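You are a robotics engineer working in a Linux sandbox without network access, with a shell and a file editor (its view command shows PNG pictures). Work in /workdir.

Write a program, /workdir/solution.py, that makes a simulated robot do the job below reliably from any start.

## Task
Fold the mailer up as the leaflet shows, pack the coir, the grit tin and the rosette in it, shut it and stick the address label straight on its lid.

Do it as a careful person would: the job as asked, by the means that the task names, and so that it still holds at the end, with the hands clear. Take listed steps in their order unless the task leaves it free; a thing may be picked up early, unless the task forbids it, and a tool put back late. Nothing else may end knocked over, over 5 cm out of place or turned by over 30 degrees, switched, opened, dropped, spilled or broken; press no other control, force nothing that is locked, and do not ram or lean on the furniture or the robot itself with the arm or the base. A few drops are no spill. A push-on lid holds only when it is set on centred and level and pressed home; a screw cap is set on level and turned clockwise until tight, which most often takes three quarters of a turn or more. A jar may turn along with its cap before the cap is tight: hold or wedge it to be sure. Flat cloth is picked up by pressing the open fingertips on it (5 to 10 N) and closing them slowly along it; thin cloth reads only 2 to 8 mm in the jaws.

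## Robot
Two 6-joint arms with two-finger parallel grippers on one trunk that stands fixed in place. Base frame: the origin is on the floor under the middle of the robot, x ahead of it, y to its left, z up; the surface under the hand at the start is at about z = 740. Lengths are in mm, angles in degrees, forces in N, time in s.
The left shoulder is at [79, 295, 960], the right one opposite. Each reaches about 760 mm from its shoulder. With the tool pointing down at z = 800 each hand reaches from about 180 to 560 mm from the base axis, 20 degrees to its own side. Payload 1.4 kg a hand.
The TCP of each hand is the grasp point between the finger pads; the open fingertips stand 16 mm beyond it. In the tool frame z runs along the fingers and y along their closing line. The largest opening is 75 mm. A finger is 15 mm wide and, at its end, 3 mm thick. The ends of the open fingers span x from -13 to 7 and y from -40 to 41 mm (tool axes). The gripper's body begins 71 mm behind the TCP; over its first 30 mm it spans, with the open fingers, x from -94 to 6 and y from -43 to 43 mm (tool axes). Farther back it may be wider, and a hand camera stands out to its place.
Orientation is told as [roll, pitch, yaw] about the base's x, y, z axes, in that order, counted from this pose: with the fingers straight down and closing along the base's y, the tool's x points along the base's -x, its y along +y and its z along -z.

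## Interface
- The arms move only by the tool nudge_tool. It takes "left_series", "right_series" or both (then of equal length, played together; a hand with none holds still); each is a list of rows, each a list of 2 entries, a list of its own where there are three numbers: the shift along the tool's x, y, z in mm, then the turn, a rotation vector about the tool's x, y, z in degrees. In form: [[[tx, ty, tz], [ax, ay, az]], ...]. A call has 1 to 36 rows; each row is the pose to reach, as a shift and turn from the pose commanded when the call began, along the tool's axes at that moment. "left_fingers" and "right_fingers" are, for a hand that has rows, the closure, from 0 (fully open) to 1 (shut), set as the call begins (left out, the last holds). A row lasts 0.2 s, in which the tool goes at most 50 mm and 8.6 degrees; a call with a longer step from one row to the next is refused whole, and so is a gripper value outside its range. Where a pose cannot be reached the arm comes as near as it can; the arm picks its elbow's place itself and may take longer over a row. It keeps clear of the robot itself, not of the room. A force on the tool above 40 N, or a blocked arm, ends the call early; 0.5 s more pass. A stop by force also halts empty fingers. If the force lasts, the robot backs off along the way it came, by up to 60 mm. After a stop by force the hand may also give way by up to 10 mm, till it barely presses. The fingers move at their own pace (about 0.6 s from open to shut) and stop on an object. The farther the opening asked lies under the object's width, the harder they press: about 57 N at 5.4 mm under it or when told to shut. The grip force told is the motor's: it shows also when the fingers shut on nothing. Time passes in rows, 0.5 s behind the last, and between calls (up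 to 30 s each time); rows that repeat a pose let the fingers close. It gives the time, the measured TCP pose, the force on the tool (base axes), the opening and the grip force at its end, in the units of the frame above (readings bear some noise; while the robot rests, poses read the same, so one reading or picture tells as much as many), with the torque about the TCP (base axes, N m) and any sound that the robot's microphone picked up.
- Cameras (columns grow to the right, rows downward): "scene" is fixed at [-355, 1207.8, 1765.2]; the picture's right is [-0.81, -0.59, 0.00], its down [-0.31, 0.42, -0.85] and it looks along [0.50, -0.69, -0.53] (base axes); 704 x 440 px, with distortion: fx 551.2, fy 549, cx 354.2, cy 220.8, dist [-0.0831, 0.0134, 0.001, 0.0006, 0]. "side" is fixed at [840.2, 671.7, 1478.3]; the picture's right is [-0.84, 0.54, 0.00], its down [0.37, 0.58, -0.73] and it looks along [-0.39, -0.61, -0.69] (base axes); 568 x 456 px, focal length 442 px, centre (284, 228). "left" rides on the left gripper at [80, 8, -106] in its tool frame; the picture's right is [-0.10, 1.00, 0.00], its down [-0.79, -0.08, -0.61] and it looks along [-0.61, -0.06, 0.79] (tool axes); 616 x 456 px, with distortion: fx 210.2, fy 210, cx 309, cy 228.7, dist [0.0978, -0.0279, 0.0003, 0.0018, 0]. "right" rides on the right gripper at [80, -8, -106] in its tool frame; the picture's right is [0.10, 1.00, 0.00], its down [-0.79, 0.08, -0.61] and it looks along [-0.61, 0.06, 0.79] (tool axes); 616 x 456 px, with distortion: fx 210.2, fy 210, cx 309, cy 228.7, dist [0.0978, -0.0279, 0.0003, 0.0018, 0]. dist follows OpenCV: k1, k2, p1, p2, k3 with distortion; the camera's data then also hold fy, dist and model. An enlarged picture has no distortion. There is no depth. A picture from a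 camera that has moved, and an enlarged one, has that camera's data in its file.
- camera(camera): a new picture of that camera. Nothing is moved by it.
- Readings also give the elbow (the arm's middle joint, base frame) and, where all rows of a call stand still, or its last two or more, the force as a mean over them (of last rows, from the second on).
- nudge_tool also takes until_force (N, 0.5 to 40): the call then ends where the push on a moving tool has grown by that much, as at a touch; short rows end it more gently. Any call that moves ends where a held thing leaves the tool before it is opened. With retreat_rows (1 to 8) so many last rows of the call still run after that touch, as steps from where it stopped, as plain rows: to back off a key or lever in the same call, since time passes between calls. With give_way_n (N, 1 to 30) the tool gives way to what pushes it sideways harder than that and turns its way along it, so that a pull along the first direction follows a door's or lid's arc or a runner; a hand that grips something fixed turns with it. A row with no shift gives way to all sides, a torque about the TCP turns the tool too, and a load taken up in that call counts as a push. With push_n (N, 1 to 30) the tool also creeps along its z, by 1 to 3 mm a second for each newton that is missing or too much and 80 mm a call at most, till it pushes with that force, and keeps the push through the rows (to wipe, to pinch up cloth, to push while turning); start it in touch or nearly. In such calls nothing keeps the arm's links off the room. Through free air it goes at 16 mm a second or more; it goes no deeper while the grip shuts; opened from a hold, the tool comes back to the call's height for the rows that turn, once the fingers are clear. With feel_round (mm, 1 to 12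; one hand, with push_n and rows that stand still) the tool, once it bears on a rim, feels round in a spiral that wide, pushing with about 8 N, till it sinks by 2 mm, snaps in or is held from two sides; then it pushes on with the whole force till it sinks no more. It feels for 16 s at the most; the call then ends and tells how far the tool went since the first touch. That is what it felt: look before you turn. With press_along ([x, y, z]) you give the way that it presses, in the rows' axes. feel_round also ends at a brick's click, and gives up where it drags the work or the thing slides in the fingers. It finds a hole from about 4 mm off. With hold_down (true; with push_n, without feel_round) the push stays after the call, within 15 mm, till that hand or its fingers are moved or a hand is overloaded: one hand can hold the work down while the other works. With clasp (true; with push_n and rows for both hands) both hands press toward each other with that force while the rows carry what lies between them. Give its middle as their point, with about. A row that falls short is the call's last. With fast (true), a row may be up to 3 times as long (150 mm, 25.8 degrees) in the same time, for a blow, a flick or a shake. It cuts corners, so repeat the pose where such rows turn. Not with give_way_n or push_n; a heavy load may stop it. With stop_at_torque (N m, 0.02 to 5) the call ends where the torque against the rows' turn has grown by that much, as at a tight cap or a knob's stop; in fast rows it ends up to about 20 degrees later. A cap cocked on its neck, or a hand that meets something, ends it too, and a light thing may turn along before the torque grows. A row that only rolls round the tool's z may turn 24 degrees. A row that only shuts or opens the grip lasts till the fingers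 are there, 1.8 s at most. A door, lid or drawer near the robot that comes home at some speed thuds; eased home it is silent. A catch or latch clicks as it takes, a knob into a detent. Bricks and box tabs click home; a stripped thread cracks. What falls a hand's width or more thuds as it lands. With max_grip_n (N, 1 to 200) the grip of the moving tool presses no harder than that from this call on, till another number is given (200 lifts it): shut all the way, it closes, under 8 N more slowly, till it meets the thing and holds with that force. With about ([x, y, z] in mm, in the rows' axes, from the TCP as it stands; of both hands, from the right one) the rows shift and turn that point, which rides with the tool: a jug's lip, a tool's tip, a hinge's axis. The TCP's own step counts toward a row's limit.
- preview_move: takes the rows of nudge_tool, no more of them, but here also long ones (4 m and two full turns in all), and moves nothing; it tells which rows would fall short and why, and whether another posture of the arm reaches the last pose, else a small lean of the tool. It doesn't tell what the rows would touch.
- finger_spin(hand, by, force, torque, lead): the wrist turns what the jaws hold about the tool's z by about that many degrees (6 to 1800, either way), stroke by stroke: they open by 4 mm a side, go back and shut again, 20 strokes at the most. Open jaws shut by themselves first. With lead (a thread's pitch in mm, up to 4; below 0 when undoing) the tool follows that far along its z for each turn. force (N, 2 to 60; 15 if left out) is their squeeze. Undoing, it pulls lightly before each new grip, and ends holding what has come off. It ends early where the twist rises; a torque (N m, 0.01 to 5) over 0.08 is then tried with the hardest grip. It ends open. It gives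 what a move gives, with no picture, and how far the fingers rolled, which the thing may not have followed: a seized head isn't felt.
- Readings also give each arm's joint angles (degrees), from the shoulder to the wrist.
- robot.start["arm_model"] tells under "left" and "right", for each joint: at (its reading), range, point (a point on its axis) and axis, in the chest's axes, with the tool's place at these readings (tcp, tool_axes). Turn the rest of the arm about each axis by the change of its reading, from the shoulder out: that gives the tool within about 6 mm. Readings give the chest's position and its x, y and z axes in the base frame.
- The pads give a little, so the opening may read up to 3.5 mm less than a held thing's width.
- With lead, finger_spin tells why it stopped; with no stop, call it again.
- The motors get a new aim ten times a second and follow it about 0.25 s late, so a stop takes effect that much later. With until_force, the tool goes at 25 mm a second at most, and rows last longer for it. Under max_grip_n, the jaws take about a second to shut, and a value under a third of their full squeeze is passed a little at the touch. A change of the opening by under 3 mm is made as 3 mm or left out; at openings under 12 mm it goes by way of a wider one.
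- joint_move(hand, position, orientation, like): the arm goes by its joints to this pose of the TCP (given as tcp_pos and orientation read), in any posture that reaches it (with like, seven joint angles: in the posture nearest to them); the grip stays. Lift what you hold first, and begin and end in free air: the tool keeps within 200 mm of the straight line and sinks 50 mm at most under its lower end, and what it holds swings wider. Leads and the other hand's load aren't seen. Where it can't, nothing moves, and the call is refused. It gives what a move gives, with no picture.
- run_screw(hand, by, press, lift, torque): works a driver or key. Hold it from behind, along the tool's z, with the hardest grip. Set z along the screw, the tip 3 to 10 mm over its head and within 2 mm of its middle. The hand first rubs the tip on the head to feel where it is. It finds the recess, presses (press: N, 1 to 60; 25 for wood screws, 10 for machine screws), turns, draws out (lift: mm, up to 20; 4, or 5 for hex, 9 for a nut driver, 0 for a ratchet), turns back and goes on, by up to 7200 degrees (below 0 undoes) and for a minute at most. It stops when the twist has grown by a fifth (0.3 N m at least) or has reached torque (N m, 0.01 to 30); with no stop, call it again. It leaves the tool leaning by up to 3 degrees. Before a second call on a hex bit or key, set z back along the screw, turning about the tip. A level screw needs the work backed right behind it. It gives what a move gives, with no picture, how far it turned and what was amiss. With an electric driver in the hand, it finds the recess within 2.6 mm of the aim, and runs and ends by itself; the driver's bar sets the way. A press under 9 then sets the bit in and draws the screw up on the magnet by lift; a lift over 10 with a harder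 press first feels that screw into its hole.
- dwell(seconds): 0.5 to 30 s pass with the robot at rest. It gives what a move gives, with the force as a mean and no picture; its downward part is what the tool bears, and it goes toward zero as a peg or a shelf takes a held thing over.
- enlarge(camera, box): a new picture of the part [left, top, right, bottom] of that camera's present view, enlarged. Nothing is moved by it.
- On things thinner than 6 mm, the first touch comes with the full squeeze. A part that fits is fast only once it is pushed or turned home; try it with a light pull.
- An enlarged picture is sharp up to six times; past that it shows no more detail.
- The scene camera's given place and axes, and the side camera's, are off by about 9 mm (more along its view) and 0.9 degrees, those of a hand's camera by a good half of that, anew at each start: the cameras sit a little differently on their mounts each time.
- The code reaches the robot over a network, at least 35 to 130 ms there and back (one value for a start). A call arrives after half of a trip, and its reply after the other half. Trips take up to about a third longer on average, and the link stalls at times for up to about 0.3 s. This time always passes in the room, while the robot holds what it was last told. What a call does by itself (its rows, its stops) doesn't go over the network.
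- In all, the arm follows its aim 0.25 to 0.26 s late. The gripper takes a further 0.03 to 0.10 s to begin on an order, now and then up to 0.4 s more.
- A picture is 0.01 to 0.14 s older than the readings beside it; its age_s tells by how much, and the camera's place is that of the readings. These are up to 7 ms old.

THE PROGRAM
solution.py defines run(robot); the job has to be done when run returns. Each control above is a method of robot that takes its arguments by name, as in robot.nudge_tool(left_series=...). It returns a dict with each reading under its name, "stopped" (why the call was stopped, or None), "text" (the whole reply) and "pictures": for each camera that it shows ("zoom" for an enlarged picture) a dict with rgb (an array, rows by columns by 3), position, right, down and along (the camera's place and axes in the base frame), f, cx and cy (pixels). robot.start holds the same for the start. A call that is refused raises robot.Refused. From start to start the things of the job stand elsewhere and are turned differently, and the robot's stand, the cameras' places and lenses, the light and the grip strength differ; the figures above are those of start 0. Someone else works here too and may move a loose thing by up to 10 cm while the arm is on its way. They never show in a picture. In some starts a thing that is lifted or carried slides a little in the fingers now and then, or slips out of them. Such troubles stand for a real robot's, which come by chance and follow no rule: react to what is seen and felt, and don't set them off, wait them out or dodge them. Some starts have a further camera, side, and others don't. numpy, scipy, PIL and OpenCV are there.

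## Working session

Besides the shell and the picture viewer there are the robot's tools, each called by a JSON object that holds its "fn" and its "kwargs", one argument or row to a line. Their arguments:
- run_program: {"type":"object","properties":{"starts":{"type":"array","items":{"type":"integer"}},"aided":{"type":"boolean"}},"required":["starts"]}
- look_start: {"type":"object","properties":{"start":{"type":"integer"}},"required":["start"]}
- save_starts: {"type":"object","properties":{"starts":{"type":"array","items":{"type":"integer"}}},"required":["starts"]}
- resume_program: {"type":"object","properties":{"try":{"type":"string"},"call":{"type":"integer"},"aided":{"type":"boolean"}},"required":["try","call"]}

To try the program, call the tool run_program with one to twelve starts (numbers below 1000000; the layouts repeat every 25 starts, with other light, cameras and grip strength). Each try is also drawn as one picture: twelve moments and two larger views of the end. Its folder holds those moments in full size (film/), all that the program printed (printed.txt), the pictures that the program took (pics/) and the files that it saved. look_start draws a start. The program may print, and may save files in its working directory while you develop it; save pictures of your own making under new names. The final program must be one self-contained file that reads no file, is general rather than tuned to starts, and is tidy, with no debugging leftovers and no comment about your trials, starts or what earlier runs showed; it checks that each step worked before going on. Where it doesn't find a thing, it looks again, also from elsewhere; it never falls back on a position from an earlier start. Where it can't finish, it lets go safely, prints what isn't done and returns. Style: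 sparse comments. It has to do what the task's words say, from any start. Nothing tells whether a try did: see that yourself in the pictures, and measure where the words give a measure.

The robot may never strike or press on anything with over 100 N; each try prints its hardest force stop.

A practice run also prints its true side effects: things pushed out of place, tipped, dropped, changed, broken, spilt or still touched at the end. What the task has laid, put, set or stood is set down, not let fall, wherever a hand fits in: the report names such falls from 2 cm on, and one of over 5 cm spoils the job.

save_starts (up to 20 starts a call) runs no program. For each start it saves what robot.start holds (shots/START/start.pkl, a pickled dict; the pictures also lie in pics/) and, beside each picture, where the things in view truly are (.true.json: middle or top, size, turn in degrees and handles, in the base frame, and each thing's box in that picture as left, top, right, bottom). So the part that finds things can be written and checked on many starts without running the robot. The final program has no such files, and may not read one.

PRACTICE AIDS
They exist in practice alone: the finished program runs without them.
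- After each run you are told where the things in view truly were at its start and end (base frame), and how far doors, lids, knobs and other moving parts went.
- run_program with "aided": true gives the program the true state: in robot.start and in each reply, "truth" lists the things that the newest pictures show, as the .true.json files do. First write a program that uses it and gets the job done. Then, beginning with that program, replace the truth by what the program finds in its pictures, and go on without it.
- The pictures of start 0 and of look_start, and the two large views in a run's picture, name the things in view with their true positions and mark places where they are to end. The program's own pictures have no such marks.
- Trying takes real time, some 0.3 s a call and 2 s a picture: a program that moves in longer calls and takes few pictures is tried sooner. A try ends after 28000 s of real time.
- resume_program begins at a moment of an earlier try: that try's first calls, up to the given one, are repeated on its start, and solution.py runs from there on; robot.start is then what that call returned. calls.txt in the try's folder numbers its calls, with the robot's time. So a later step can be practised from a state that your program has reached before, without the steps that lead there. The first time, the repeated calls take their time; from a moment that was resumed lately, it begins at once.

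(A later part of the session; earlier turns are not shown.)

```bash
cd /workdir; cat bot.py
```

```text
from see import *
import re
JOINTS=[0,1,3,4,5,6]
def lean(ahead=0,out=0):
    "Direction from fingertip to wrist for a lean away from the robot and outward."
    return unit([np.tan(np.radians(ahead)),np.tan(np.radians(out)),1])
def slant(rise,around): return vec(cd(rise)*sd(around),cd(rise)*cd(around),sd(rise))
def heading(c):
    "The camera's side of the hand: 0 is outward, -90 is toward the robot."
    return vec(sd(c),cd(c),0)
class Frame:
    "A place on the table. Each hand sees it mirrored: a runs away from the robot and b outward."
    def __init__(s,x,y,yaw):
        s.o=vec(x,y,TABLE); s.yaw=yaw; s.R=rv((0,0,yaw))
    def axes(s,h): return s.R*(1,SG[h],1)
    def __call__(s,h,tip,up=UP,cam=-90,at=TIP,pad=None):
        A=s.axes(h); T=axes(-A@up,A@(heading(cam) if np.isscalar(cam) else vec(*cam))); p=s.o+A@vec(*tip)-T@at
        if pad is not None: p=p-T[:,1]*np.sign(T[:,1]@A@vec(*pad))*norm(pad)
        return p,T
    def local(s,h,X): return s.axes(h).T@(X-s.o)
    def moved(s,a=0,b=0,turn=0): return Frame(*(s.o+s.R@(a,b,0))[:2],s.yaw+turn)
def reading(r,h):
    T=Rotation.from_euler('xyz',r[h+'_orientation'],degrees=True).as_matrix()@DOWN
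    return vec(*r[h+'_tcp_pos']),T,vec(*r[h+'_joint angles'])[JOINTS]
class Shot:
    "A hand's picture, with the camera's place in the tool's axes."
    def __init__(s,h,picture,r):
        s.h=h; s.cam=Cam(picture); p,T,s.q=reading(r,h); s.mount=T.T@(s.cam.o-p),T.T@s.cam.R
    def place(s,err):
        p,T=true_pose(s.h,s.q,err)
        return p+T@(s.mount[0]+err[12:15]),T@rv(err[15:])@s.mount[1]
    def view(s,err):
        s.cam.o,s.cam.R=s.place(err[s.h])
        return s.cam
def calibrate(sights,tips,blank):
    "Both arms' errors and the blank's place, from where each picture shows the blank and the fingertips."
    def unpack(z): return {L:z[:18]*SPREAD,R:z[18:36]*SPREAD},Mailer(blank.o+(*z[36:38]*30,0),rv(UP*z[38]*5)@blank.R)
    def misfit(z):
        err,box=unpack(z); out=[]
        for shot,o,Q in sights:
            o1,Q1=shot.place(err[shot.h]); d=np.r_[(box.o+box.R@(o+160*Q[:,2])-o1-160*Q1[:,2])/.9,np.degrees(cv2.Rodrigues(box.R@Q@Q1.T)[0][:,0])/.22]
            out+=list(d/np.sqrt(1+norm(d)/4))
        for shot,rays,points in tips:
            e=err[shot.h]; d=(points-shot.mount[0]-e[12:15])@rv(e[15:])@shot.mount[1]; d=(d[:,:2]/d[:,2:]-rays).ravel()*300
            out+=list(d/np.sqrt(1+norm(d)/4))
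        return np.r_[out,z]
    best=least_squares(misfit,np.zeros(39),method='lm',ftol=1e-4)
    return *unpack(best.x),norm(best.fun[:6*len(sights)].reshape(-1,6),1)
def sight(shot,box):
    return shot,box.R.T@(shot.cam.o-box.o),box.R.T@shot.cam.R
def tip_sight(shot,width):
    points=vec((6.2,-2-width/2,16),(6.2,2+width/2,16)) if width>10 else vec((5.9,0,16))
    cam=shot.cam; found=fingertips(cam,cam.px((points-shot.mount[0])@shot.mount[1]@cam.R.T+cam.o))
    return [] if found is None else [(shot,(cam.ray(found)@cam.R)[:,:2],points)]
class Failed(Exception):
    "A step did not work."
def need(fine,trouble):
    if not fine: raise Failed(trouble)
def lifted(pose,z): return pose[0]+UP*z,pose[1]
def drawn(pose,back): return pose[0]-pose[1][:,2]*back,pose[1]
def turned(pose,pivot,turn): return pivot+rv(turn)@(pose[0]-pivot),rv(turn)@pose[1]
def carried(pose,M,T): return T.o+T.R@M.R.T@(pose[0]-M.o),T.R@M.R.T@pose[1]
def block(*spans): return np.stack(np.meshgrid(*[np.linspace(a,b,int(b-a)//22+2) for a,b in spans]),-1).reshape(-1,3)
# The hand's fingers, body, camera and wrist, in the tool's axes.
HAND=np.concatenate([block((-26,7),(-8,8),(-10,16)),block((-55,7),(-22,22),(-52,-33)),block((-97,5),(-42,42),(-87,-58)),block((70,100),(-23,23),(-125,-95)),block((-110,-14),(-30,30),(-200,-140))])
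def off_trunk(p,T):
    P=HAND@T.T+p
    return (P[:,0]-np.minimum(162,155-.18*(P[:,2]-900))).min()
def margin(h,*poses): return min(min(ik(h,*pose)[1],off_trunk(*pose)/2+4) for pose in poses)
class Bot:
    "The two arms, commanded and read in true poses."
    def __init__(s,robot):
        s.robot=robot; s.last=robot.start; s.err={h:np.zeros(18) for h in SG}; s.cmd={}; s.pressed={}; s.stop=None; s.misfit=[]; s.seen={}; s.clicks=0
        s.sync(L,R)
    def call(s,name,**kw):
        r=getattr(s.robot,name)(**kw)
        if 'left_tcp_pos' in r: s.last=r
        s.clicks+=sum(line.count('click') for line in r['text'].split('\n') if line.startswith('heard'))
        return r
    def pose(s,h):
        p,T,q=reading(s.last,h); P,_,T0=fk(h,q); p1,T1=true_pose(h,q,s.err[h])
        return p+p1-P[6],T1@T0.T@T
    def tip(s,h,at=TIP):
        p,T=s.pose(h)
        return p+T@at
    def force(s,h): return vec(*s.last.get(h+'_mean force',s.last[h+'_wrist_force']))
    def width(s,h): return s.last[h+'_grip_width']
    def sync(s,*hands):
        for h in hands: s.cmd[h]=s.pose(h)
    def recalibrate(s,sights,tips,blank):
        s.err,blank,s.misfit=calibrate(sights,tips,blank); s.sync(L,R)
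        return blank
    def level(s,h): s.cmd[h]=np.r_[s.cmd[h][0][:2],s.pose(h)[0][2]],s.cmd[h][1]
    def send(s,rows,jaws=None,along=None,**options):
        "Plays poses; tells whether all of them were played."
        for i in range(0,len(next(iter(rows.values()))),36):
            args=dict(options)
            for h in rows:
                p0,T0=read_pose(h,s.cmd[h],s.err[h]); poses=[read_pose(h,row,s.err[h]) for row in rows[h][i:i+36]]
                args[h+'_series']=[[(T0.T@(p-p0)).round(3).tolist(),logR(T0.T@T).round(3).tolist()] for p,T in poses]
                if jaws and h in jaws: args[h+'_fingers']=1-jaws[h]/75
                if along is not None: args['press_along']=(s.cmd[h][1].T@unit(along)).round(4).tolist()
                s.cmd[h]=rows[h][i:i+36][-1]
            r=s.call('nudge_tool',**args); s.stop=r['stopped'] or ('out of reach' if 'out of reach' in r['text'] else None)
            if s.stop:
                s.sync(*rows); s.row=i+int((re.findall(r'row (\d+)',r['text']) or [1])[0])
                return False
        return True
    def insist(s,ways,jaws=None,**options):
        "A move that goes on when card gives way between the fingers."
        for _ in range(3):
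            if s.go(ways,jaws,**options) or 'left the tool' not in s.stop: break
    def go(s,ways,jaws=None,step=25,turn=6,rest=0,**options):
        "Moves the hands together through their lists of poses, and passes over those that are out of reach."
        ways={h:[s.cmd[h]]+(w if isinstance(w,list) else [w]) for h,w in ways.items()}; rows={h:[] for h in ways}; leg=[]
        for k in range(1,max(map(len,ways.values()))):
            legs={h:(w[min(k-1,len(w)-1)],w[min(k,len(w)-1)]) for h,w in ways.items()}
            n=1+int(max(max(norm(b[0]-a[0])/step,norm(logR(a[1].T@b[1]))/turn) for a,b in legs.values())); leg+=[k]*n
            for h,(a,b) in legs.items():
                d=logR(a[1].T@b[1]); rows[h]+=[(a[0]+(b[0]-a[0])*i/n,a[1]@rv(d*i/n)) for i in range(1,n+1)]
        if s.send({h:w+w[-1:]*rest for h,w in rows.items()},jaws,**options): return True
        k=leg[min(s.row,len(leg))-1]
        return s.stop=='out of reach' and k<leg[-1] and s.go({h:w[k+1:] or w[-1:] for h,w in ways.items()},jaws,step,turn,rest,**options)
    def leave(s,h,way,**options):
        "A move that has to take a hand clear of the card."
        s.go({h:way},**options); end=way[-1] if isinstance(way,list) else way
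        need(norm(s.pose(h)[0]-end[0])<30,'the '+h+' hand did not get clear')
    def travel(s,goals,jaws=None,step=35):
        "Nearly straight moves in free air on which the wrists turn as their joints do."
        def between(h,k):
            (p0,T0),(p1,T1)=s.cmd[h],goals[h]; P,_,T=fk(h,ik(h,p0,T0)[0]*(1-k)+ik(h,p1,T1)[0]*k); p=p0+(p1-p0)*k
            return p if margin(h,(p,T))>4 else P[6],T
        for _ in range(2):
            if s.go({h:[between(h,k) for k in (.25,.5,.75)]+[goals[h]] for h in goals},jaws,step,8,1): return s.settle(*goals,tries=1,tol=7)
            if s.stop!='out of reach': break
        need(all(norm(s.cmd[h][0]-p)<15 for h,(p,T) in goals.items()),'a hand did not get through: '+s.stop)
    def reaches(s,h,pose):
        p0,T0=read_pose(h,s.cmd[h],s.err[h]); q0,q1=ik(h,p0,T0)[0],ik(h,*read_pose(h,pose,s.err[h]))[0]
        rows=[fk(h,q0+(q1-q0)*k) for k in (.25,.5,.75,1)]
        text=s.call('preview_move',**{h+'_series':[[(T0.T@(P[6]-p0)).tolist(),logR(T0.T@T).tolist()] for P,_,T in rows]})['text']
        return 'row 4' not in text
    def shift(s,ways,jaws=None,**options):
        return s.send({h:[(s.cmd[h][0]+d,s.cmd[h][1]) for d in ds] for h,ds in ways.items()},jaws,**options)
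    def jaws(s,h,width,rows=2,**options): return s.shift({h:[0*UP]*rows},{h:width},**options)
    def settle(s,*hands,tries=2,tol=1.2):
        "Takes out what a hand in free air stands off its command."
        goal=dict(s.cmd)
        for _ in range(tries):
            off={h:goal[h][0]-s.pose(h)[0] for h in hands}
            if max(map(norm,off.values()))<tol: break
            if not s.shift({h:[d*min(.8,12/(norm(d)+1e-9))]*2 for h,d in off.items()}): return
        s.cmd.update(goal)
    def turn(s,h,axis,angle,at,step=3,**options):
        p,T=s.cmd[h]; n=int(abs(angle)/step)+1
        return s.send({h:[turned((p,T),p+T@at,axis*angle*min(1,i/n)) for i in range(1,n+2)]},**options)
    def feel(s,h,force=8):
        "Lowers the hand till it stands on something."
        for rows in (5,3,3,3,3,3):
            z=s.tip(h)[2]; s.shift({h:[0*UP]*rows},push_n=force,along=-UP)
            if z-s.tip(h)[2]<1 or s.force(h)[2]>force+1: break
        s.level(h)
    def hold(s,h,force=22):
        s.feel(h); s.pressed[h]=0*UP; more=force-8
        for _ in range(3):
            d=give(h,s.pose(h),-UP*more,TIP); n=int(norm(d)/8)+1; s.pressed[h]=s.pressed[h]+d
            s.shift({h:[d*min(1,i/n) for i in range(1,n+2)]}); more=force+2-s.force(h)[2]
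            if more<5: break
    def unhold(s,h,away=50*UP):
        d=-s.pressed.pop(h,0*UP); s.shift({h:[d/2,d,d]+[d+away*i/3 for i in (1,2,3,3)]}); s.sync(h)
    @property
    def place(s): return Frame(*s.box.o[:2],np.degrees(np.arctan2(-s.box.R[0,1],s.box.R[1,1])))
    def expect(s,place=None,**angles):
        "Tells the model of the mailer what has been done to it."
        if place: s.box=Mailer(place.o,place.R,s.box.A)
        s.box.A.update({n.replace('_',' '):a for n,a in angles.items()})
    def shot(s,h):
        r=s.call('camera',camera=h)
        return Shot(h,r['pictures'][h],s.last)
def give(h,pose,force,at):
    "How far the command has to lead for a fingertip to push with this force."
    P,A,T=fk(h,ik(h,*pose)[0]); J=np.cross(A,(P[6]+T@at-P[:6])/1000).T
    return 1000*J@(J.T@force/STIFFNESS)
def lead(h,pose,force,at=EDGE): return pose[0]+give(h,pose,force,at),pose[1]
```

```bash
cd /workdir; cat eye.py; cat dev.py; cat solution_play.py
```

```text
from bot import *
VIEWS=[((-20,120,130),(-10,10),-90),((30,130,110),(-5,20),0),((-40,130,110),(-35,10),-45),((20,120,120),(-25,15),-160),((70,130,130),(-4,5),-60),((-50,130,120),(-5,38),-90)]
def parked(h): return vec(300,SG[h]*300,930),DOWN
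def park(B,*hands,jaws=None):
    B.go({h:lifted(B.cmd[h],max(0,890-B.cmd[h][0][2])) for h in hands},step=35)
    B.travel({h:parked(h) for h in hands},jaws)
def seen(found): return found[2]>40 and found[1]>.27*found[2]
def fit_blank(cam,blank):
    "The blank as a badly known camera sees it."
    spread=about(blank,cam.o,8,3); best=fit(cam,blank,spread)
    for u,v in [(1,0),(-1,0),(0,1),(0,-1),(1,1),(-1,-1),(1,-1),(-1,1)]:
        if best[1]>max(30,.36*best[2]): break
        best=max(best,fit(cam,moved(blank,spread[:,3:]@(cam.R@(u,v,0))*1.2),spread),key=lambda f:f[1])
    return best
def find_blank(B):
    cams=[B.shot(h).view(B.err) for h in SG]+[Cam(B.call('camera',camera='scene')['pictures']['scene'])]
    found=[(fit(cam,guess,about(guess,cam.o,8,2)),guess) for cam in cams for guess in blank_guesses(cam)]
    best,guess=max(found,key=lambda f:f[0][1])
    print('blank',guess.o,best[1:])  #D
    return guess if seen(best) else None
def survey(B):
    "Finds the flat blank and learns from pictures of it how far the arms' readings are off."
    park(B,L,R,jaws={L:75,R:75}); tips=[t for h in SG for t in tip_sight(B.shot(h),B.width(h))]
    for attempt in range(4):
        blank=find_blank(B)
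        if blank is None:
            B.travel({h:(vec(260+40*attempt,SG[h]*(150+30*attempt),980),DOWN) for h in SG}); continue
        W=Frame(np.clip(blank.o[0],350,400),np.clip(blank.o[1],-30,50),0); sights=[]
        for i in range(len(VIEWS)):
            views={L:VIEWS[i],R:VIEWS[i-2]}
            B.travel({h:W(h,tip,lean(*up),cam) for h,(tip,up,cam) in views.items()},{L:0,R:0})
            for h in SG:
                shot=B.shot(h); tips+=tip_sight(shot,0); found=fit_blank(shot.view(B.err),blank)
                print(h,i,'%.0f/%d'%found[1:],end=' ')  #D
                if seen(found): sights.append(sight(shot,found[0]))
            if sights: blank=B.recalibrate(sights,tips,blank)
        good={h:sum(s.h==h and e<4 for (s,_,_),e in zip(sights,B.misfit)) for h in SG}
        print(good,B.misfit)  #D
        if min(good.values())>3 and sum(good.values())>=len(sights)-1: return blank
        B.err={h:np.zeros(18) for h in SG}; B.sync(L,R); park(B,L,R)
    raise Failed('the blank was not found')
def lookout(M,h): return M(h,(-55,215,170),lean(-8,20))
def search(cam,box,tilt,loose):
    "Tries places all around the one where the mailer was."
    guesses=[moved(box,np.r_[x,y,0,0,0,turn,np.zeros(len(NAMES)-1)]) for x in range(-110,111,22) for y in range(-110,111,22) for turn in (-20,-10,0,10,20) if x*x+y*y<125**2]
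    rough=[fit(cam,guess,about(guess,guess.o,10,4)[:,[0,1,5]],(7,3.5)) for guess in guesses]
    return max((follow(cam,f[0],5,tilt,**loose) for f in sorted(rough,key=lambda f:.2*f[2]-f[1])[:4]),key=lambda f:f[1])
def look(B,h,shift=8,tilt=0,free=True,**loose):
    "Brings the model of the mailer up to date from a hand's picture; a free hand may look from elsewhere."
    for attempt in range(3):
        cam=B.shot(h).view(B.err); box,share,_=follow(cam,B.box,shift,tilt,**loose)
        B.judge(h,cam,shift,tilt,loose,box,share)  #D
        if share<.27: box,share,_=search(cam,B.box,tilt,loose)
        if share>=.27:
            B.box=box
            return B.place
        if not free: break
        B.go({h:lifted(B.cmd[h],max(0,900-B.cmd[h][0][2]))}); B.travel({h:lifted(lookout(B.place.moved(-25*attempt),h),25*attempt)})
    raise Failed('the mailer is not to be seen as it should be')
def approach(B,h,pose,jaws=None,**spread):
    "Goes to a pose by the mailer and looks from there, till the mailer is seen to stay put."
    for _ in range(4):
        goal=pose(B.place); B.travel({h:goal},None if jaws is None else {h:jaws}); M=look(B,h,**spread)
        if norm(pose(M)[0]-B.cmd[h][0])<25: return M
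    raise Failed('the mailer does not stay put')
def review(B,h,jaws=None,**spread): return approach(B,h,lambda M:lookout(M,h),jaws,**spread)
ROOM=Frame(0,0,0)
FOOT={'coir':9,'grit tin':9,'rosette':9,'label':75}
def spy(cam,name,foot,near=None,within=135):
    "The thing's place in this picture, or None."
    found=[(misfit,v) for misfit,v in find(cam,name,TABLE+foot) if misfit<(4.5 if name=='rosette' else 2.4)]
    if near is not None: found=[(misfit+norm(v[:2]-near.o[:2])/80,v) for misfit,v in found if norm(v[:2]-near.o[:2])<within]
    return Frame(*min(found,key=lambda f:f[0])[1]) if found else None
def scout(B,h,*names):
    "Looks over a hand's side of the table, from one place after another, till the things are found."
    missing=list(names)
    for x,y,pitch in ((390,390,20),(440,300,10),(370,490,25),(330,380,0),(430,160,15),(460,420,30),(320,220,0)):
        B.travel({h:ROOM(h,(x,y,195),lean(-pitch,0))},{h:0}); cam=B.shot(h).view(B.err)
        for name in list(missing):
            place=spy(cam,name,FOOT[name],B.seen.get(name),300)
            B.judge_thing(name,place,cam)  #D
            if place: B.seen[name]=place; missing.remove(name)
        if not missing: return
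    raise Failed('not found: '+', '.join(missing))
def close_in(B,h,name,pose,jaws):
    "Goes to a pose by a thing and looks from there, till the thing is seen to stay put."
    for _ in range(5):
        was=B.seen[name]; B.travel({h:pose(was)},{h:jaws}); cam=B.shot(h).view(B.err); place=spy(cam,name,FOOT[name],was)
        B.judge_thing(name,place,cam)  #D
        if place is None: B.go({h:lifted(B.cmd[h],max(0,900-B.cmd[h][0][2]))}); scout(B,h,name); continue
        B.seen[name]=place
        if norm(place.o-was.o)<25: return place
    raise Failed('the '+name+' does not stay put')
def obstacles(B):
    "The feeder, the board and the goods as blocks: each one's place, half length, half width and height."
    row=B.seen['rosette'].o-B.seen['coir'].o; board=Frame(*B.seen['grit tin'].o[:2],np.degrees(np.arctan2(row[1],row[0])))
    return [(B.seen['label'].moved(38),(60,59,77)),(board,(130,50,9)),(board,(110,32,42))]
import sys, pickle, glob, os, traceback
from bot import *
from PIL import Image
np.set_printoptions(precision=1,suppress=True,linewidth=200)
FULL={'front':'front wall','back':'back wall','lid':'lid','tuck':'tuck flap'}
for k in SG: FULL.update({k+' '+a:k+' '+b for a,b in [('front ear',)*2,('back ear',)*2,('wing','lid wing'),('outer','outer wall'),('top','wall top'),('inner','inner wall')]})
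def extra(r): return [l for l in r['text'].split('\n') if l and not l.startswith(('left_','right_','chest','time_s','left joints','right joints'))]
def short(n): return n if ' ' not in n else n[0].upper()+(''.join(w[0] for w in n.split()[1:]) if 'ear' in n else n.split()[1][:3])
def true_things(th,X=lambda p:p):
    def rim(c,yaw,a,b,z): return [X(vec(*c[:2],0)+rv(UP*yaw)@(u*a/2,v*b/2,740+z)) for u in np.linspace(-1,1,9) for v in np.linspace(-1,1,9) if max(abs(u),abs(v))==1]
    t=th['address label']; P=rim(t['centre']+rv(UP*(t['yaw']+90))[:,0]*37.7,t['yaw'],120,118,77)
    t=th['grit tin']; P+=rim(t['centre'],t['yaw'],100,260,9)+rim(t['centre'],t['yaw'],60,215,42)
    return np.array(P)
class Dev(Bot):
    n=0; clicks=0; gauge=None; seen={}; done='second_side'
    def __init__(s,robot):
        s.th={}; s.note(robot.start); super().__init__(robot)
    def note(s,r):
        for t in r.get('truth',[]): s.th[t['name']]=t
        if r.get('truth'):
            s.fresh={t['name'] for t in r['truth']}
            if 'mailer' not in s.fresh and 'mailer' in s.th:
                Q,t=Mailer((0,0,0),np.eye(3),s.angles()).panels(); A,Bq=[],[]
                for n in ('front','back','left outer','right outer','lid'):
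                    if 'mailer '+FULL[n] in s.fresh:
                        P=np.array(PARTS[n][3]); i=NAMES.index(n); A.append(complex(*(Q[i]@(*(P.min(0)+P.max(0))/2,0)+t[i])[:2])); Bq.append(complex(*s.th['mailer '+FULL[n]]['centre'][:2]))
                if len(A)>1 and np.std(A)>25:
                    A,Bq=np.array(A),np.array(Bq); k=((Bq-Bq.mean())*np.conj(A-A.mean())).sum(); k/=abs(k); c=Bq.mean()-k*A.mean()
                    s.th['mailer']=dict(s.th['mailer'],centre=[c.real,c.imag,741],yaw=np.degrees(np.angle(k))-90,tilt=0)
    def call(s,name,**kw):
        s.n+=1; r=super().call(name,**kw); s.note(r)
        if name=='preview_move': return r
        f=sys._getframe(1)
        while f.f_back and f.f_code.co_filename.endswith(('bot.py','dev.py')): via=f.f_code.co_name; f=f.f_back
        notes=[e[:6]+'..'+e[e.find('(row'):][:90] if 'out of reach' in e else e[:110] for e in extra(r) if 'stops so far' not in e and (name not in ('camera','enlarge') or 'heard' in e)]
        hands=[h for h in SG if h+'_series' in kw]
        if hands or notes:
            T=s.truth() if s.gauge else Frame(380,0,0); out='%d %s:%d %s'%(s.n,f.f_code.co_name,f.f_lineno,via[:4])
            for h in hands: out+=' %s %d %d %d F %d %d %d w%.3g'%(h[0].upper(),*T.local(h,s.tip(h)).round(),*(T.axes(h).T@s.force(h)).round(),round(s.width(h),1))
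            if s.gauge:
                if not hasattr(s,'told'): s.told={}
                now=s.angles()|{'x':T.o[0],'y':T.o[1],'yaw':T.yaw,'tilt':s.th['mailer']['tilt']}
                for n,a in now.items():
                    if abs(a-s.told.get(n,0))>=2: s.told[n]=a; out+=' %s=%.0f'%(short(n),a)
            t=s.th.get('address label')
            if t and 'address label' in s.fresh and s.gauge and f.f_code.co_name in ('peel','stick','press','dab'):
                F=s.seen['label'] if f.f_code.co_name=='peel' else T; now='lab %d %d %d r%.0f t%.0f %s'%(*F.local(L,s.X(t['centre'])),t['yaw']+90-F.yaw,t['tilt'],t.get('foot_top_z',''))
                if now!=getattr(s,'lab',''): s.lab=now; out+=' '+now
            print(out,*['!! '+e for e in notes])
        return r
    def judge(s,h,cam,shift,tilt,loose,box,share):
        true=s.model() if s.gauge else box; f=sys._getframe(2)
        while f.f_code.co_filename.endswith('eye.py'): f=f.f_back
        os.makedirs('looks',exist_ok=True); pickle.dump((h,cam.rgb,cam.o,cam.R,cam.f,cam.c,cam.dist,s.box,shift,tilt,loose,true,[n for n,f in FULL.items() if 'mailer '+f in s.fresh]),open('looks/%03d.pkl'%s.n,'wb'))
        print('%d %s:%d LOOK %s q%.2f err %d %d r%.1f t%.0f'%(s.n,f.f_code.co_name,f.f_lineno,h[0].upper(),share,*(true.R.T@(box.o-true.o))[:2].round(),logR(true.R.T@box.R)[2],norm(logR(true.R.T@box.R)[:2])),' '.join('%s=%.0f/%.0f%s'%(short(n),box.A[n],true.A[n],'' if 'mailer '+FULL[n] in s.fresh else '?') for n in NAMES[1:] if loose.get(n.replace(' ','_'),0)>3 or abs(box.A[n]-true.A[n])>6 and 'mailer '+FULL[n] in s.fresh))
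    def judge_thing(s,name,place,cam):
        t=s.th.get('address label' if name=='label' else name); os.makedirs('looks',exist_ok=True); pickle.dump((name,cam.rgb,cam.o,cam.R,cam.f,cam.c,cam.dist,t and s.X(t['centre'])),open('looks/%03d%s.pkl'%(s.n,name[0]),'wb'))
        if place is None or t is None: return print(s.n,'SPY',name,place and place.o[:2])
        print(s.n,'SPY',name,'err',(place.o-s.X(t['centre']))[:2].round(1),'r%.1f'%((place.yaw-t['yaw']-90*(name=='label')-logR(s.gauge[0])[2]+90)%180-90) if name in ('coir','label') else '',t['centre'],t['tilt'])
    def true_things(s):
        import t1
        here=os.getcwd(); os.chdir('/workdir'); th=t1.things(int(here.split('start')[-1])%25); os.chdir(here)
        return true_things(th,s.X)
    def set_gauge(s,box):
        if 'mailer' not in s.th: return
        m=s.th['mailer']; Q=box.R@rv((0,0,-m['yaw']-90)); s.gauge=Q,box.o-Q@(*m['centre'][:2],740); print('gauge',box.o[:2]-m['centre'][:2],logR(Q)[2].round(1))
    def X(s,p): return s.gauge[0]@p+s.gauge[1] if s.gauge else vec(*p)
    def truth(s):
        m=s.th['mailer']; return Frame(*s.X(m['centre'])[:2],m['yaw']+90+logR(s.gauge[0])[2])
    def angles(s): return {n:s.th['mailer '+f]['now'] for n,f in FULL.items() if 'mailer '+f in s.th}
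    def st(s,M,tag,h,*names,at=TIP,side=None):
        if 'mailer' not in s.th: return print(tag,h[0],M.local(h,s.tip(h,at)).round(),'F',s.force(h).round(),'w%.0f'%s.width(h))
        T=s.truth(); d=M.R.T@(T.o-M.o); full=lambda n:'mailer '+FULL.get(n,FULL.get((side or h)+' '+n))
        A=' '.join('%s=%s'%(''.join(w[0] for w in n.split()) if ' ' in n else n[:3],'%.0f'%s.th[full(n)]['now'] if full(n) in s.fresh else '?') for n in names)
        print(tag,h[0],M.local(h,s.tip(h,at)).round().astype(int),'F',(M.axes(h).T@s.force(h)).round().astype(int),'w%.0f'%s.width(h),A,'M %.0f %.0f r%.0f t%.0f'%(*d[:2],T.yaw-M.yaw,s.th['mailer']['tilt']))
    def all(s): print('  ALL',' | '.join(f"{n} {a:.0f}" for n,a in s.angles().items() if abs(a)>2),'| M',s.truth().o[:2],'%.0f'%s.truth().yaw)
    def pic(s,cam,name=None):
        p=s.call('camera',camera=cam)['pictures'][cam]
        if name: Image.fromarray(p['rgb']).save(name+'.png')
        return p
    def zoom(s,cam,X,w,name):
        if not hasattr(s,'cams'): s.cams={}
        if cam not in s.cams: s.cams[cam]=Cam(s.pic(cam))
        c=s.cams[cam].px(X); H,W=s.cams[cam].rgb.shape[:2]; h=w*H/W; x=np.clip(c[0],w,W-w); y=np.clip(c[1],h,H-h)
        Image.fromarray(s.call('enlarge',camera=cam,box=[int(x-w),int(y-h),int(x+w),int(y+h)])['pictures']['zoom']['rgb']).save(name+'.png')
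    def model(s):
        T=s.truth(); m=s.th['mailer']; box=Mailer(T.o,T.R,s.angles())
        if m['tilt'] or any(s.th.get(k,{'centre':[0,0,0]})['centre'][2]>746 for k in ('mailer','mailer front wall') if k in s.fresh and s.th[k].get('now',0)<3):
            def off(v):
                b=Mailer(T.o+v[:3],T.R@rv(v[3:]),box.A); Q,t=b.panels(); out=[]
                for n,f in [('base',0),*FULL.items()]:
                    k='mailer '+f if f else 'mailer'
                    if k in s.fresh and n.split()[-1] in ('base','front','back','outer','inner','top'):
                        P=np.array(PARTS[n][3]); i=NAMES.index(n); out+=list(Q[i]@(*(P.min(0)+P.max(0))/2,0)+t[i]-s.X(s.th[k]['centre']))
                return np.r_[out,v*.05]
            v=least_squares(off,np.zeros(6)).x; box=Mailer(T.o+v[:3],T.R@rv(v[3:]),box.A)
        return box
    def keep(s,h,tag):
        shot=s.shot(h); pickle.dump((shot.h,shot.cam.rgb,*shot.place(s.err[h]),s.model(),[n for n,f in FULL.items() if 'mailer '+f in s.fresh]),open('/workdir/keep/%s_%s.pkl'%(os.getcwd().split('/')[-1][:3]+'%d'%s.last['time_s'],tag),'wb'))
    def keep_label(s,h,tag):
        cam=s.shot(h).view(s.err); Image.fromarray(cam.rgb).save(tag+'.png'); t=s.th['address label']
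        pickle.dump((cam.rgb,cam.o,cam.R,cam.f,cam.c,cam.dist,s.pose(R),s.grip,s.box,s.model(),s.X(t['centre']),t),open('/workdir/keep/label_%s_%s.pkl'%(os.getcwd().split('/')[-1][:3],tag),'wb'))
    def __getstate__(s): return {k:v for k,v in s.__dict__.items() if k!='robot'}
def key(r): return '/workdir/ck/%.1f_%.1f_%.1f.pkl'%(r['time_s'],*r['left_tcp_pos'][:2])
def mark(B,stage):
    B.stage=stage; os.makedirs('/workdir/ck',exist_ok=True); pickle.dump(B,open(key(B.last),'wb')); print('== %s /%d t=%.0f'%(stage,B.n,B.last['time_s']))
def begin(robot):
    sys.stdout=open('log.txt','w',buffering=1)
    if robot.start['time_s']==0: B=Dev(robot); B.stage=None; return B
    now=vec(robot.start['time_s'],*robot.start['left_tcp_pos'][:2]); far=lambda f: round(norm((vec(*map(float,f.split('/')[-1][:-4].split('_')))-now)*(.5,1,1)),2)
    fs=[f for f in glob.glob('/workdir/ck/*.pkl') if far(f)<3]
    if not fs:
        f=max([f for f in glob.glob('/workdir/ck/*.pkl') if float(f.split('/')[-1].split('_')[0])<now[0]],key=os.path.getmtime); print('older',f)
        B=pickle.load(open(f,'rb')); B.robot=robot; B.last=robot.start; B.note(robot.start); B.sync(L,R); return B
    B=pickle.load(open(min(fs,key=far),'rb')); B.robot=robot; return B
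def play(robot,stages,until=None,first=None):
    B=begin(robot); stages=[(f.__name__,f) for f in stages]; names=[n for n,f in stages]
    if 'label' not in B.seen and B.stage and B.gauge: t=B.th['address label']; B.seen['label']=Frame(*B.X(t['centre'])[:2],t['yaw']+90)
    B.stage={'fold_wings':'fold_flaps'}.get(B.stage,B.stage)
    if B.stage=='end': B.stage=B.done and names[names.index(B.done)+1]
    if first: B.stage=first
    for n,f in stages[names.index(B.stage) if B.stage else 0:]:
        mark(B,n)
        if n==until: return
        try: f(B); B.done=n
        except Failed as e: print('FAILED',e); B.all(); B.pic(L,'zL'); B.pic(R,'zR'); return
    mark(B,'end')
import sys; sys.path.insert(0,'/workdir')
from dev import *
from job import *
def run(robot): play(robot,STAGES)
```

```bash
cd /workdir; sed -n 1,200p job.py
```

```text
from eye import *
def clearance(B,M,points):
    "How far the things around stay from points that are given in the axes of M."
    P=points@M.R.T+M.o
    d=np.array([abs((P-F.o)@F.R)-size for F,size in B.things])
    return (norm(np.maximum(d,0),2)+np.minimum(d.max(2),0)).min(initial=25)
def spot(B,x,poses,turn=20):
    "The place near x where the mailer lies clear of the things around, and the hands reach their poses without meeting any."
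    now=B.place; card=(B.box.edges(now.o)[0]-now.o)@now.R; card=card[(card[:,2]<60)&(abs(card[:,1])>104)]
    hands=np.concatenate([HAND@T.T+p-ROOM.o for _,(p,T) in poses(ROOM)]); hands=hands[(hands[:,2]<88)&(abs(hands[:,1])>120)]
    def crowding(M):
        free=clearance(B,M,card)
        return -free+3*max(8-free,0)+.1*abs(M.o[1])+.7*abs(M.yaw)+.4*abs(M.o[0]-x)
    places=[Frame(x+dx,y,yaw) for dx in (-45,-30,-15,0,15) if x+dx>=280 for y in range(-130,141,10) for yaw in range(-turn,turn+1,4)]; best=np.inf,None
    for cost,M in sorted(zip(map(crowding,places),places),key=lambda c:c[0]):
        if cost>=best[0]: break
        cost+=2.5*max(0,12-clearance(B,M,hands))
        if cost>=best[0]: continue
        cost+=3*max(0,3-min(clearance(B,Frame(*(now.o+(M.o-now.o)*k)[:2],now.yaw+(M.yaw-now.yaw)*k),card) for k in (.3,.65)))
        cost+=4*max(0,5-min(margin(h,pose) for h,pose in poses(M)))
        if cost<best[0]: best=cost,M
    best[1].cost=best[0]
    return best[1]
def drag(B,T,a,b,z=0,out=0):
    "Two fingertips press on the card and slide it to T."
    def P(F,h,up,pitch=None):
        A=rv((0,-(pitches[h] if pitch is None else pitch),0))@rv((-SG[h]*out,0,0))@DOWN
        return F.o+F.axes(h)@(a,b,z+up)-A@TIP,A
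    pitches={h:max((0,10,20,30),key=lambda v:min(8,margin(h,P(B.place,h,90,v),P(T,h,70,v)))) for h in SG}
    for _ in range(3):
        B.travel({h:P(B.place,h,90) for h in SG},{L:0,R:0}); M=look(B,L)
        if norm(P(M,L,90)[0]-B.cmd[L][0])<25: break
    B.go({h:P(M,h,14) for h in SG},rest=1)
    for h in SG: B.feel(h)
    goal={h:B.pose(h)[0]+P(T,h,0)[0]-P(M,h,0)[0] for h in SG}
    for _ in range(3):
        d={h:(goal[h]-B.pose(h)[0])*(1,1,0) for h in SG}; far=max(map(norm,d.values())); n=int(far/12)+1
        if far<5: break
        B.shift({h:[d[h]*min(1,i/n) for i in range(1,n+2)] for h in SG},push_n=6,along=-UP)
    for h in SG: B.level(h)
    B.shift({h:[UP*z for z in (4,15,40,70)] for h in SG}); B.sync(L,R); B.expect(T)
    B.travel({h:lookout(T,h) for h in SG}); look(B,L,15)
def off(M,T): return norm(M.o-T.o)+3*abs(M.yaw-T.yaw)
def pry_pose(M,h,z,roll=0):
    return turned(M(h,(206,162,z),lean(-15.6,5.7),pad=(0,37.5,0)),M.o+M.axes(h)@(206,95,0),M.R[:,0]*SG[h]*roll)
def pry(B,h):
    "One fingertip pins the lid, the other bears on the wing's edge, and the hand rolls the wing up."
    P=lambda M,z: pry_pose(M,h,z)
    M=approach(B,h,lambda M:P(M,80),75); B.go({h:P(M,22)},rest=1); B.settle(h); B.go({h:P(M,10)}); B.feel(h)
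    inward=-M.axes(h)[:,1]; axis=np.cross(UP,inward); half=vec(0,37.5*np.sign(B.cmd[h][1][:,1]@inward),0); p=B.pose(h)[0]
    B.shift({h:[inward*min(24,5*i) for i in range(1,8)]},push_n=3,along=-UP)
    B.shift({h:[-inward*(18-(B.pose(h)[0]-p)@inward)]*2},push_n=3,along=-UP)
    press=dict(push_n=21,along=-UP); B.shift({h:[0*UP]*5},**press)
    for _ in range(12):
        if vec(*B.last[h+'_moment'])@axis<-.0075*B.force(h)[2]: break
        B.turn(h,axis,1.2,TIP-half,**press)
    B.jaws(h,0,6,max_grip_n=9,**press)
    held=B.width(h)>62
    if held: B.turn(h,axis,36,TIP+half,**press)
    B.jaws(h,75,max_grip_n=200); B.sync(h); B.shift({h:[(UP-inward*.4)*z for z in (4,8,12,25,40)]}); B.sync(h)
    return held
def wing_pose(M,h,wall,lid,wing,skew=0,r=69,out=0,z=0):
    "The hand on its wing. wall and lid are counted from the table, and skew turns the hand in the wing's plane."
    run=vec(cd(lid),0,sd(lid)); across=vec(0,cd(wing),0)+vec(-sd(lid),0,cd(lid))*sd(wing)
    return M(h,vec(64+69*cd(wall),93+out,1.5+69*sd(wall)+z)+r*run+56*across,across*cd(skew)+run*sd(skew),-run,vec(-3,0,-2))
def pinch_wing(B,h):
    B.expect(**{h+'_wing':12}); M=approach(B,h,lambda M:wing_pose(M,h,0,0,35,out=45,z=75),46,**{h+'_wing':8})
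    P=lambda out,z=0: wing_pose(M,h,0,0,35,out=out,z=z)
    B.go({h:[P(32,30),P(32,8)]},{h:46},rest=1); B.settle(h); B.feel(h,4); inward=-M.axes(h)[:,1]
    B.shift({h:[5*UP]*2+[5*UP+inward*min(32,8*i) for i in range(1,6)]}); B.jaws(h,0,4); B.cmd[h]=P(0)[0]+B.cmd[h][0]-B.pose(h)[0],B.cmd[h][1]
    return B.width(h)>1
def wing_spot(B,h):
    grips=[(0,0,35,0,69,32,8),(0,0,35,0,69,45,75),(12,12,33),(25,25,30),(45,45,26,3),(70,70,20,10),(46,46,18,16)]
    return spot(B,310,lambda M:[(h,pry_pose(M,h,12,44))]+[(h,wing_pose(M,h,*v)) for v in grips])
def crease_spot(B,h):
    o=OTHER[h]; grips=[(46,46,18,16),(144,144,-10,32,69,0,-10),(160,138,-10,32,66,0,-4),(158,102,4,32,66),(88,68,14,32)]
    return spot(B,405,lambda M:[(h,wing_pose(M,h,*v)) for v in grips]+[(o,crease_pose(M,o,22,50,56))])
def crease_pose(M,h,a,b,z,ahead=7): return M(h,(a,b,z),lean(ahead,5),0)
def take_wing(B):
    "Gets a wing between one hand's fingers."
    B.first=h=min(SG,key=lambda h:wing_spot(B,h).cost+crease_spot(B,h).cost)
    T=wing_spot(B,h)
    for _ in range(6):
        for _ in range(3):
            if off(B.place,T)>13: drag(B,T,10,135)
        if not pry(B,h): continue
        if pinch_wing(B,h): return
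        B.jaws(h,46); B.go({h:lifted(drawn(B.cmd[h],40),60)}); review(B,h,**{h+'_wing':8})
    raise Failed('the blank could not be lifted')
def raise_back(B):
    "Swings the back wall up by the wing while the other hand pins the base."
    h=B.first; o=OTHER[h]; M=B.place
    G=lambda angle,wing,skew=0,**k: wing_pose(M,h,angle,angle,wing,skew,**k)
    H=lambda z: M(o,(-35,35,z),lean(-20,10),0)
    B.travel({o:H(90)},{o:0}); B.go({o:H(14)},rest=1); B.hold(o,22)
    B.go({h:[G(*v) for v in [(12,33),(25,30),(45,26,3),(70,20,10),(90,15,22),(70,16,20),(46,18,16)]]},step=12,rest=1); B.unhold(o,30*UP)
    M=crease_spot(B,h); B.go({h:G(46,18,16),o:H(40)},step=15); B.go({o:H(14)},rest=1); B.hold(o,22)
    B.go({h:[G(70,16,22),G(90,10,30),G(104,0,32),G(106,0,32,z=-10)]},step=12,rest=1); B.unhold(o,M.axes(o)@(-12,10,25))
    B.go({o:[M(o,(-55,120,60),lean(-20,10),0),M(o,(-45,210,130),lean(-14,8),0)]})
    B.go({h:[G(125,-5,32,z=-10),G(144,-10,32,z=-10)],o:M(o,(40,220,130),lean(-3,5),0)},step=16,rest=1)
    B.expect(M,back=140,lid=0,**{h+'_wing':-10})
    need(B.width(h)>1,'the wing slipped out')
def crease_back(B):
    "Presses the back wall nearly flat, so that it springs back to upright."
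    h=B.first; o=OTHER[h]; M=look(B,o,12,free=False,back=10,lid=10,**{h+'_wing':8})
    G=lambda wall,lid,wing=-10,force=0,z=0: lead(h,wing_pose(M,h,wall,lid,wing,32,66,z=z),force*M.R@(sd(lid),0,-cd(lid)))
    P=lambda *v: crease_pose(M,o,*v)
    B.go({o:[P(22,50,110,0),P(22,50,56)]},rest=1)
    for wall,force in ((142,3),(156,7),(167,6),(173,6),(178,5)):
        B.go({h:G(min(wall,160),138,z=-4),o:lead(o,P(64+57*cd(wall),50,2+60*sd(wall)),M.R@(-force,0,-2*force),TIP)},step=5,rest=1)
    B.go({h:[G(158,120,-3,3),G(158,102,4,4)]},step=8,rest=1)
    B.go({h:[G(155,130,-6),G(140,132,-8,0,-5)],o:[B.cmd[o],P(20,50,60)]},step=12); B.go({o:[P(40,70,110,0),P(90,230,130,0)]})
    B.go({h:[G(120,100,2,0,-4),G(100,76,12)]},step=12,rest=1); B.expect(M,back=100,lid=-22,left_back_ear=-40,right_back_ear=-40,**{h+'_wing':12})
    review(B,o,75,shift=12,tilt=4,back=8,lid=8,**{h+'_wing':8})
def wall_pose(M,h,angle,wall=None,depth=34,width=0):
    "The hand at an angle to the base, with the front wall's edge on the lower finger."
    wall=angle if wall is None else wall; up=vec(-cd(angle),0,sd(angle))
    return M(h,vec(-64-69.5*cd(wall),52,1.5+69.5*sd(wall))-depth*up+width/2*vec(sd(angle),0,cd(angle)),up*cd(24)+(0,sd(24),0),0)
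def raise_front(B):
    "The box is lifted by the wing, so that the other hand can take the front wall and stand it up."
    h=B.first; o=OTHER[h]; M=B.place; lift=lambda pose,k=1: lifted(turned(pose,M.o+M.axes(h)@(0,-246,0),M.R[:,0]*SG[h]*10*k),25*k)
    B.go({h:[lift(wing_pose(M,h,88,68,18,32,66),k) for k in (.5,1)]},step=12,rest=1); B.box=Mailer(*lift((M.o,M.R)),B.box.A); B.expect(back=90,**{h+'_wing':15})
    look(B,o,12,4,back=8,lid=6,**{h+'_wing':5}); F=B.place; F.o,F.R=B.box.o,B.box.R
    depth=min(34,((F.o+F.axes(o)@(-133.5,52,0))[2]-TABLE-14)/sd(60))
    B.travel({o:wall_pose(F,o,60,0,-45,56)},{o:75}); B.settle(o); B.go({o:wall_pose(F,o,60,0,depth,58)},step=12,rest=1)
    for wall,width in ((10,45),(28,24),(60,0)): B.insist({o:wall_pose(F,o,60,wall,34,width)},{o:width},rest=2)
    need(B.width(o)>1,'the front wall was missed')
    M=B.place; B.jaws(h,36); B.go({h:drawn(B.cmd[h],42)},step=15)
    B.go({o:wall_pose(M,o,97)},step=10,turn=4,rest=1)
    B.expect(M,front=87,**{h+'_wing':10}); review(B,h,0,shift=12,back=6,lid=6,**{h+'_wing':8})
def tow(B,h,T):
    "Slides the box, held by a wall, to T."
    B.go({h:carried(B.cmd[h],B.place,T)},step=15,turn=4,rest=2); B.expect(T)
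# For each angle of an ear: how far out and how high it is pushed, and the hand's heading and leans.
BACK_EAR=vec((-46,50,26,265,4,46),(0,46,26,240,10,44),(30,42,29,220,2,45),(60,38,34,198,-24,40),(90,36,36,197,-34,22),(170,44,36,198,-37,20))
FRONT_EAR=vec((0,42,36,208,-6,8),(90,42,36,208,-2,15),(170,44,36,208,0,21))
def ear_pose(M,h,end,wall,angle,gap=4,force=0,beyond=0,up=0):
    "end is -1 for a front ear and 1 for a back ear."
    angles,*table=(BACK_EAR if end>0 else FRONT_EAR).T; r,z,cam,ahead,out=(np.interp(angle,angles,v) for v in table); r+=beyond
    n=vec(-end*cd(angle),-sd(angle),0); p=vec(end*(64+z*cd(wall)/sd(wall)-r*sd(angle)),100+r*cd(angle),z+up)-n*gap
    return lead(h,M(h,p,lean(ahead,out),cam,vec(4,0,16)),M.axes(h)@n*force)
def ear_poses(M,h):
    return [(h,ear_pose(M,h,end,88,*v)) for end,*v in ((1,-46,28,0,42),(1,-20),(1,0),(1,30),(1,60),(1,90),(1,176),(-1,0,24),(-1,176))]
def fold_ear(B,h,end):
    "Bends an ear far enough in to stay in."
    wall='back' if end>0 else 'front'; ear=h+' '+wall+' ear'; start=-46 if end>0 and B.box.A[ear]<20 else 0; M=B.place
    P=lambda *v,**k: ear_pose(M,h,end,B.box.A[wall],*v,**k)
    behind=[M(h,(45,205,112),lean(-14,32),245),P(start,28,beyond=45,up=25),P(start,28,beyond=42),P(start,28,beyond=4)] if end>0 else [P(0,24,beyond=10,up=75),P(0,24,beyond=8)]
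    B.travel({h:behind[0]},{h:0}); B.go({h:behind[1:]},rest=1)
    B.go({h:[P(a,4,2) for a in (start,start/2,0,30,60,90,120,140,160)]+[P(176,4,5)]},step=8,rest=2)
    B.go({h:[P(140),P(110),P(100,up=25),P(100,up=70)]},step=15,rest=1)
    B.expect(**{ear:85}); look(B,h,12,front=2,back=3,lid=3,**{h+'_front_ear':35 if end<0 else 2,h+'_back_ear':45 if end>0 else 5})
def fold_ears(B,h):
    for end,ear in ((1,' back ear'),(-1,' front ear')):
        for _ in range(3):
            if B.box.A[h+ear]<62: fold_ear(B,h,end)
        need(B.box.A[h+ear]>=62,'the '+h+ear+' does not stay in')
    B.travel({h:B.place(h,(-40,140,150),lean(-15,15),-130)})
def stand_walls(B,h):
    "Sets the front wall upright with the hand that holds it, and pushes the back wall upright by the wing."
    o=OTHER[h]
    for _ in range(4):
        M=review(B,h,front=5,back=5,lid=4,**{h+'_front_ear':5,h+'_back_ear':5}); A=B.box.A; more=88.5-A['front']
        if abs(more)<2 and A['back']>86: break
        if abs(more)>=2: B.go({o:turned(B.cmd[o],M.o-64*M.R[:,0],M.R[:,1]*more)},rest=2); B.expect(front=88)
        if A['back']<=86:
            lid=A['back']+A['lid']; P=lambda a,b: M(h,(64+a+66*cd(lid),b,70+66*sd(lid)),slant(40,0),(0,0,-1))
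            B.travel({h:P(40,200)}); B.go({h:[P(45,125),P(-45,125),P(10,125),P(10,200)]},step=12); B.expect(back=89)
def side_pose(M,h,b,z,out=0,w=0,force=(0,0),finger=-1,ahead=-29,a=-12):
    "finger is -1 for the inner finger and 1 for the outer one."
    up=unit(vec(np.tan(np.radians(ahead)),sd(out),cd(out)))
    return lead(h,M(h,(a,b,z),up,pad=vec(0,finger*cd(out),-finger*sd(out))*(w/2+1e-3)),M.axes(h)@vec(0,*force),TIP)
def hold_ears(B,h):
    "Pinches both ears where they meet, which keeps the front and back walls up."
    S=lambda M,b,z,a=2: side_pose(M,h,b,z,ahead=-34,a=a)
    M=approach(B,h,lambda M:S(M,130,110,-12),46,**{h+'_front_ear':5,h+'_back_ear':5})
    B.go({h:[S(M,106,90,-8),S(M,106,40),S(M,106,13)]},rest=1); B.settle(h)
    B.go({h:S(M,100,13)},{h:20},rest=1); B.settle(h); B.jaws(h,0)
    need(B.width(h)>1,'the ears were missed'); B.expect(**{h+'_front_ear':90,h+'_back_ear':90})
def let_go(B,h,width=36):
    B.jaws(h,width); B.sync(h); B.leave(h,[drawn(B.cmd[h],15),lifted(drawn(B.cmd[h],15),95)])
def raise_side(B,h,tilt=15):
    "The other hand tips the box, so that a finger gets under the side flap and stands it up."
    o=OTHER[h]; flat=B.cmd[o]; M=approach(B,h,lambda M:side_pose(M,h,235,165,30),0); S=lambda *a,**k: side_pose(M,h,*a,**k)
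    def tipped(angle): return turned(flat,flat[0]+flat[1]@TIP,M.R@(SG[h]*angle,0,0))
    def P(angle,outer,out,r=60,gap=3,force=3):
        a=angle+outer; hinge=vec(-100+203*cd(angle),203*sd(angle))
        return S(*hinge+r*vec(cd(a),sd(a))+gap*vec(sd(a),-cd(a)),out,force=force*vec(-sd(a),cd(a)))
    B.go({h:S(255,175,35),o:tipped(tilt)},turn=3,rest=1)
    B.go({h:[S(270,130,50),S(262,80,58)]},rest=1); B.go({h:P(tilt,0,62,60,10,0)},step=12,rest=1)
    for v in [(tilt,20,56),(tilt*.6,40,52),(0,62,48),(0,88,45)]:
        B.go({h:P(*v),o:tipped(v[0])},step=8,turn=3,rest=1)
def roll(B,h):
    "Rolls the inner wall over the ears and squeezes it down."
    M=B.place; S=lambda *a,**k: side_pose(M,h,*a,**k)
    B.go({h:S(110,105,42,0,(-3,0))},step=8,rest=1); B.go({h:S(104,110,42,75,(-3,0))},{h:75},step=8,rest=1)
    B.go({h:[S(72,102,45,75,(-3,-2)),S(54,72,45,75,(0,-4))]},step=8,rest=1)
    for w,out,z in [(60,34,22),(52,18,15),(46,0,9),(32,0,9),(20,0,10),(0,0,10)]:
        B.insist({h:S(106,z,out,max(w,10),(0,0),1)},{h:w},rest=2)
    B.jaws(h,36); B.go({h:[S(100,60),S(100,100)]}); B.expect(**{h+'_outer':90,h+'_top':85,h+'_inner':95})
```

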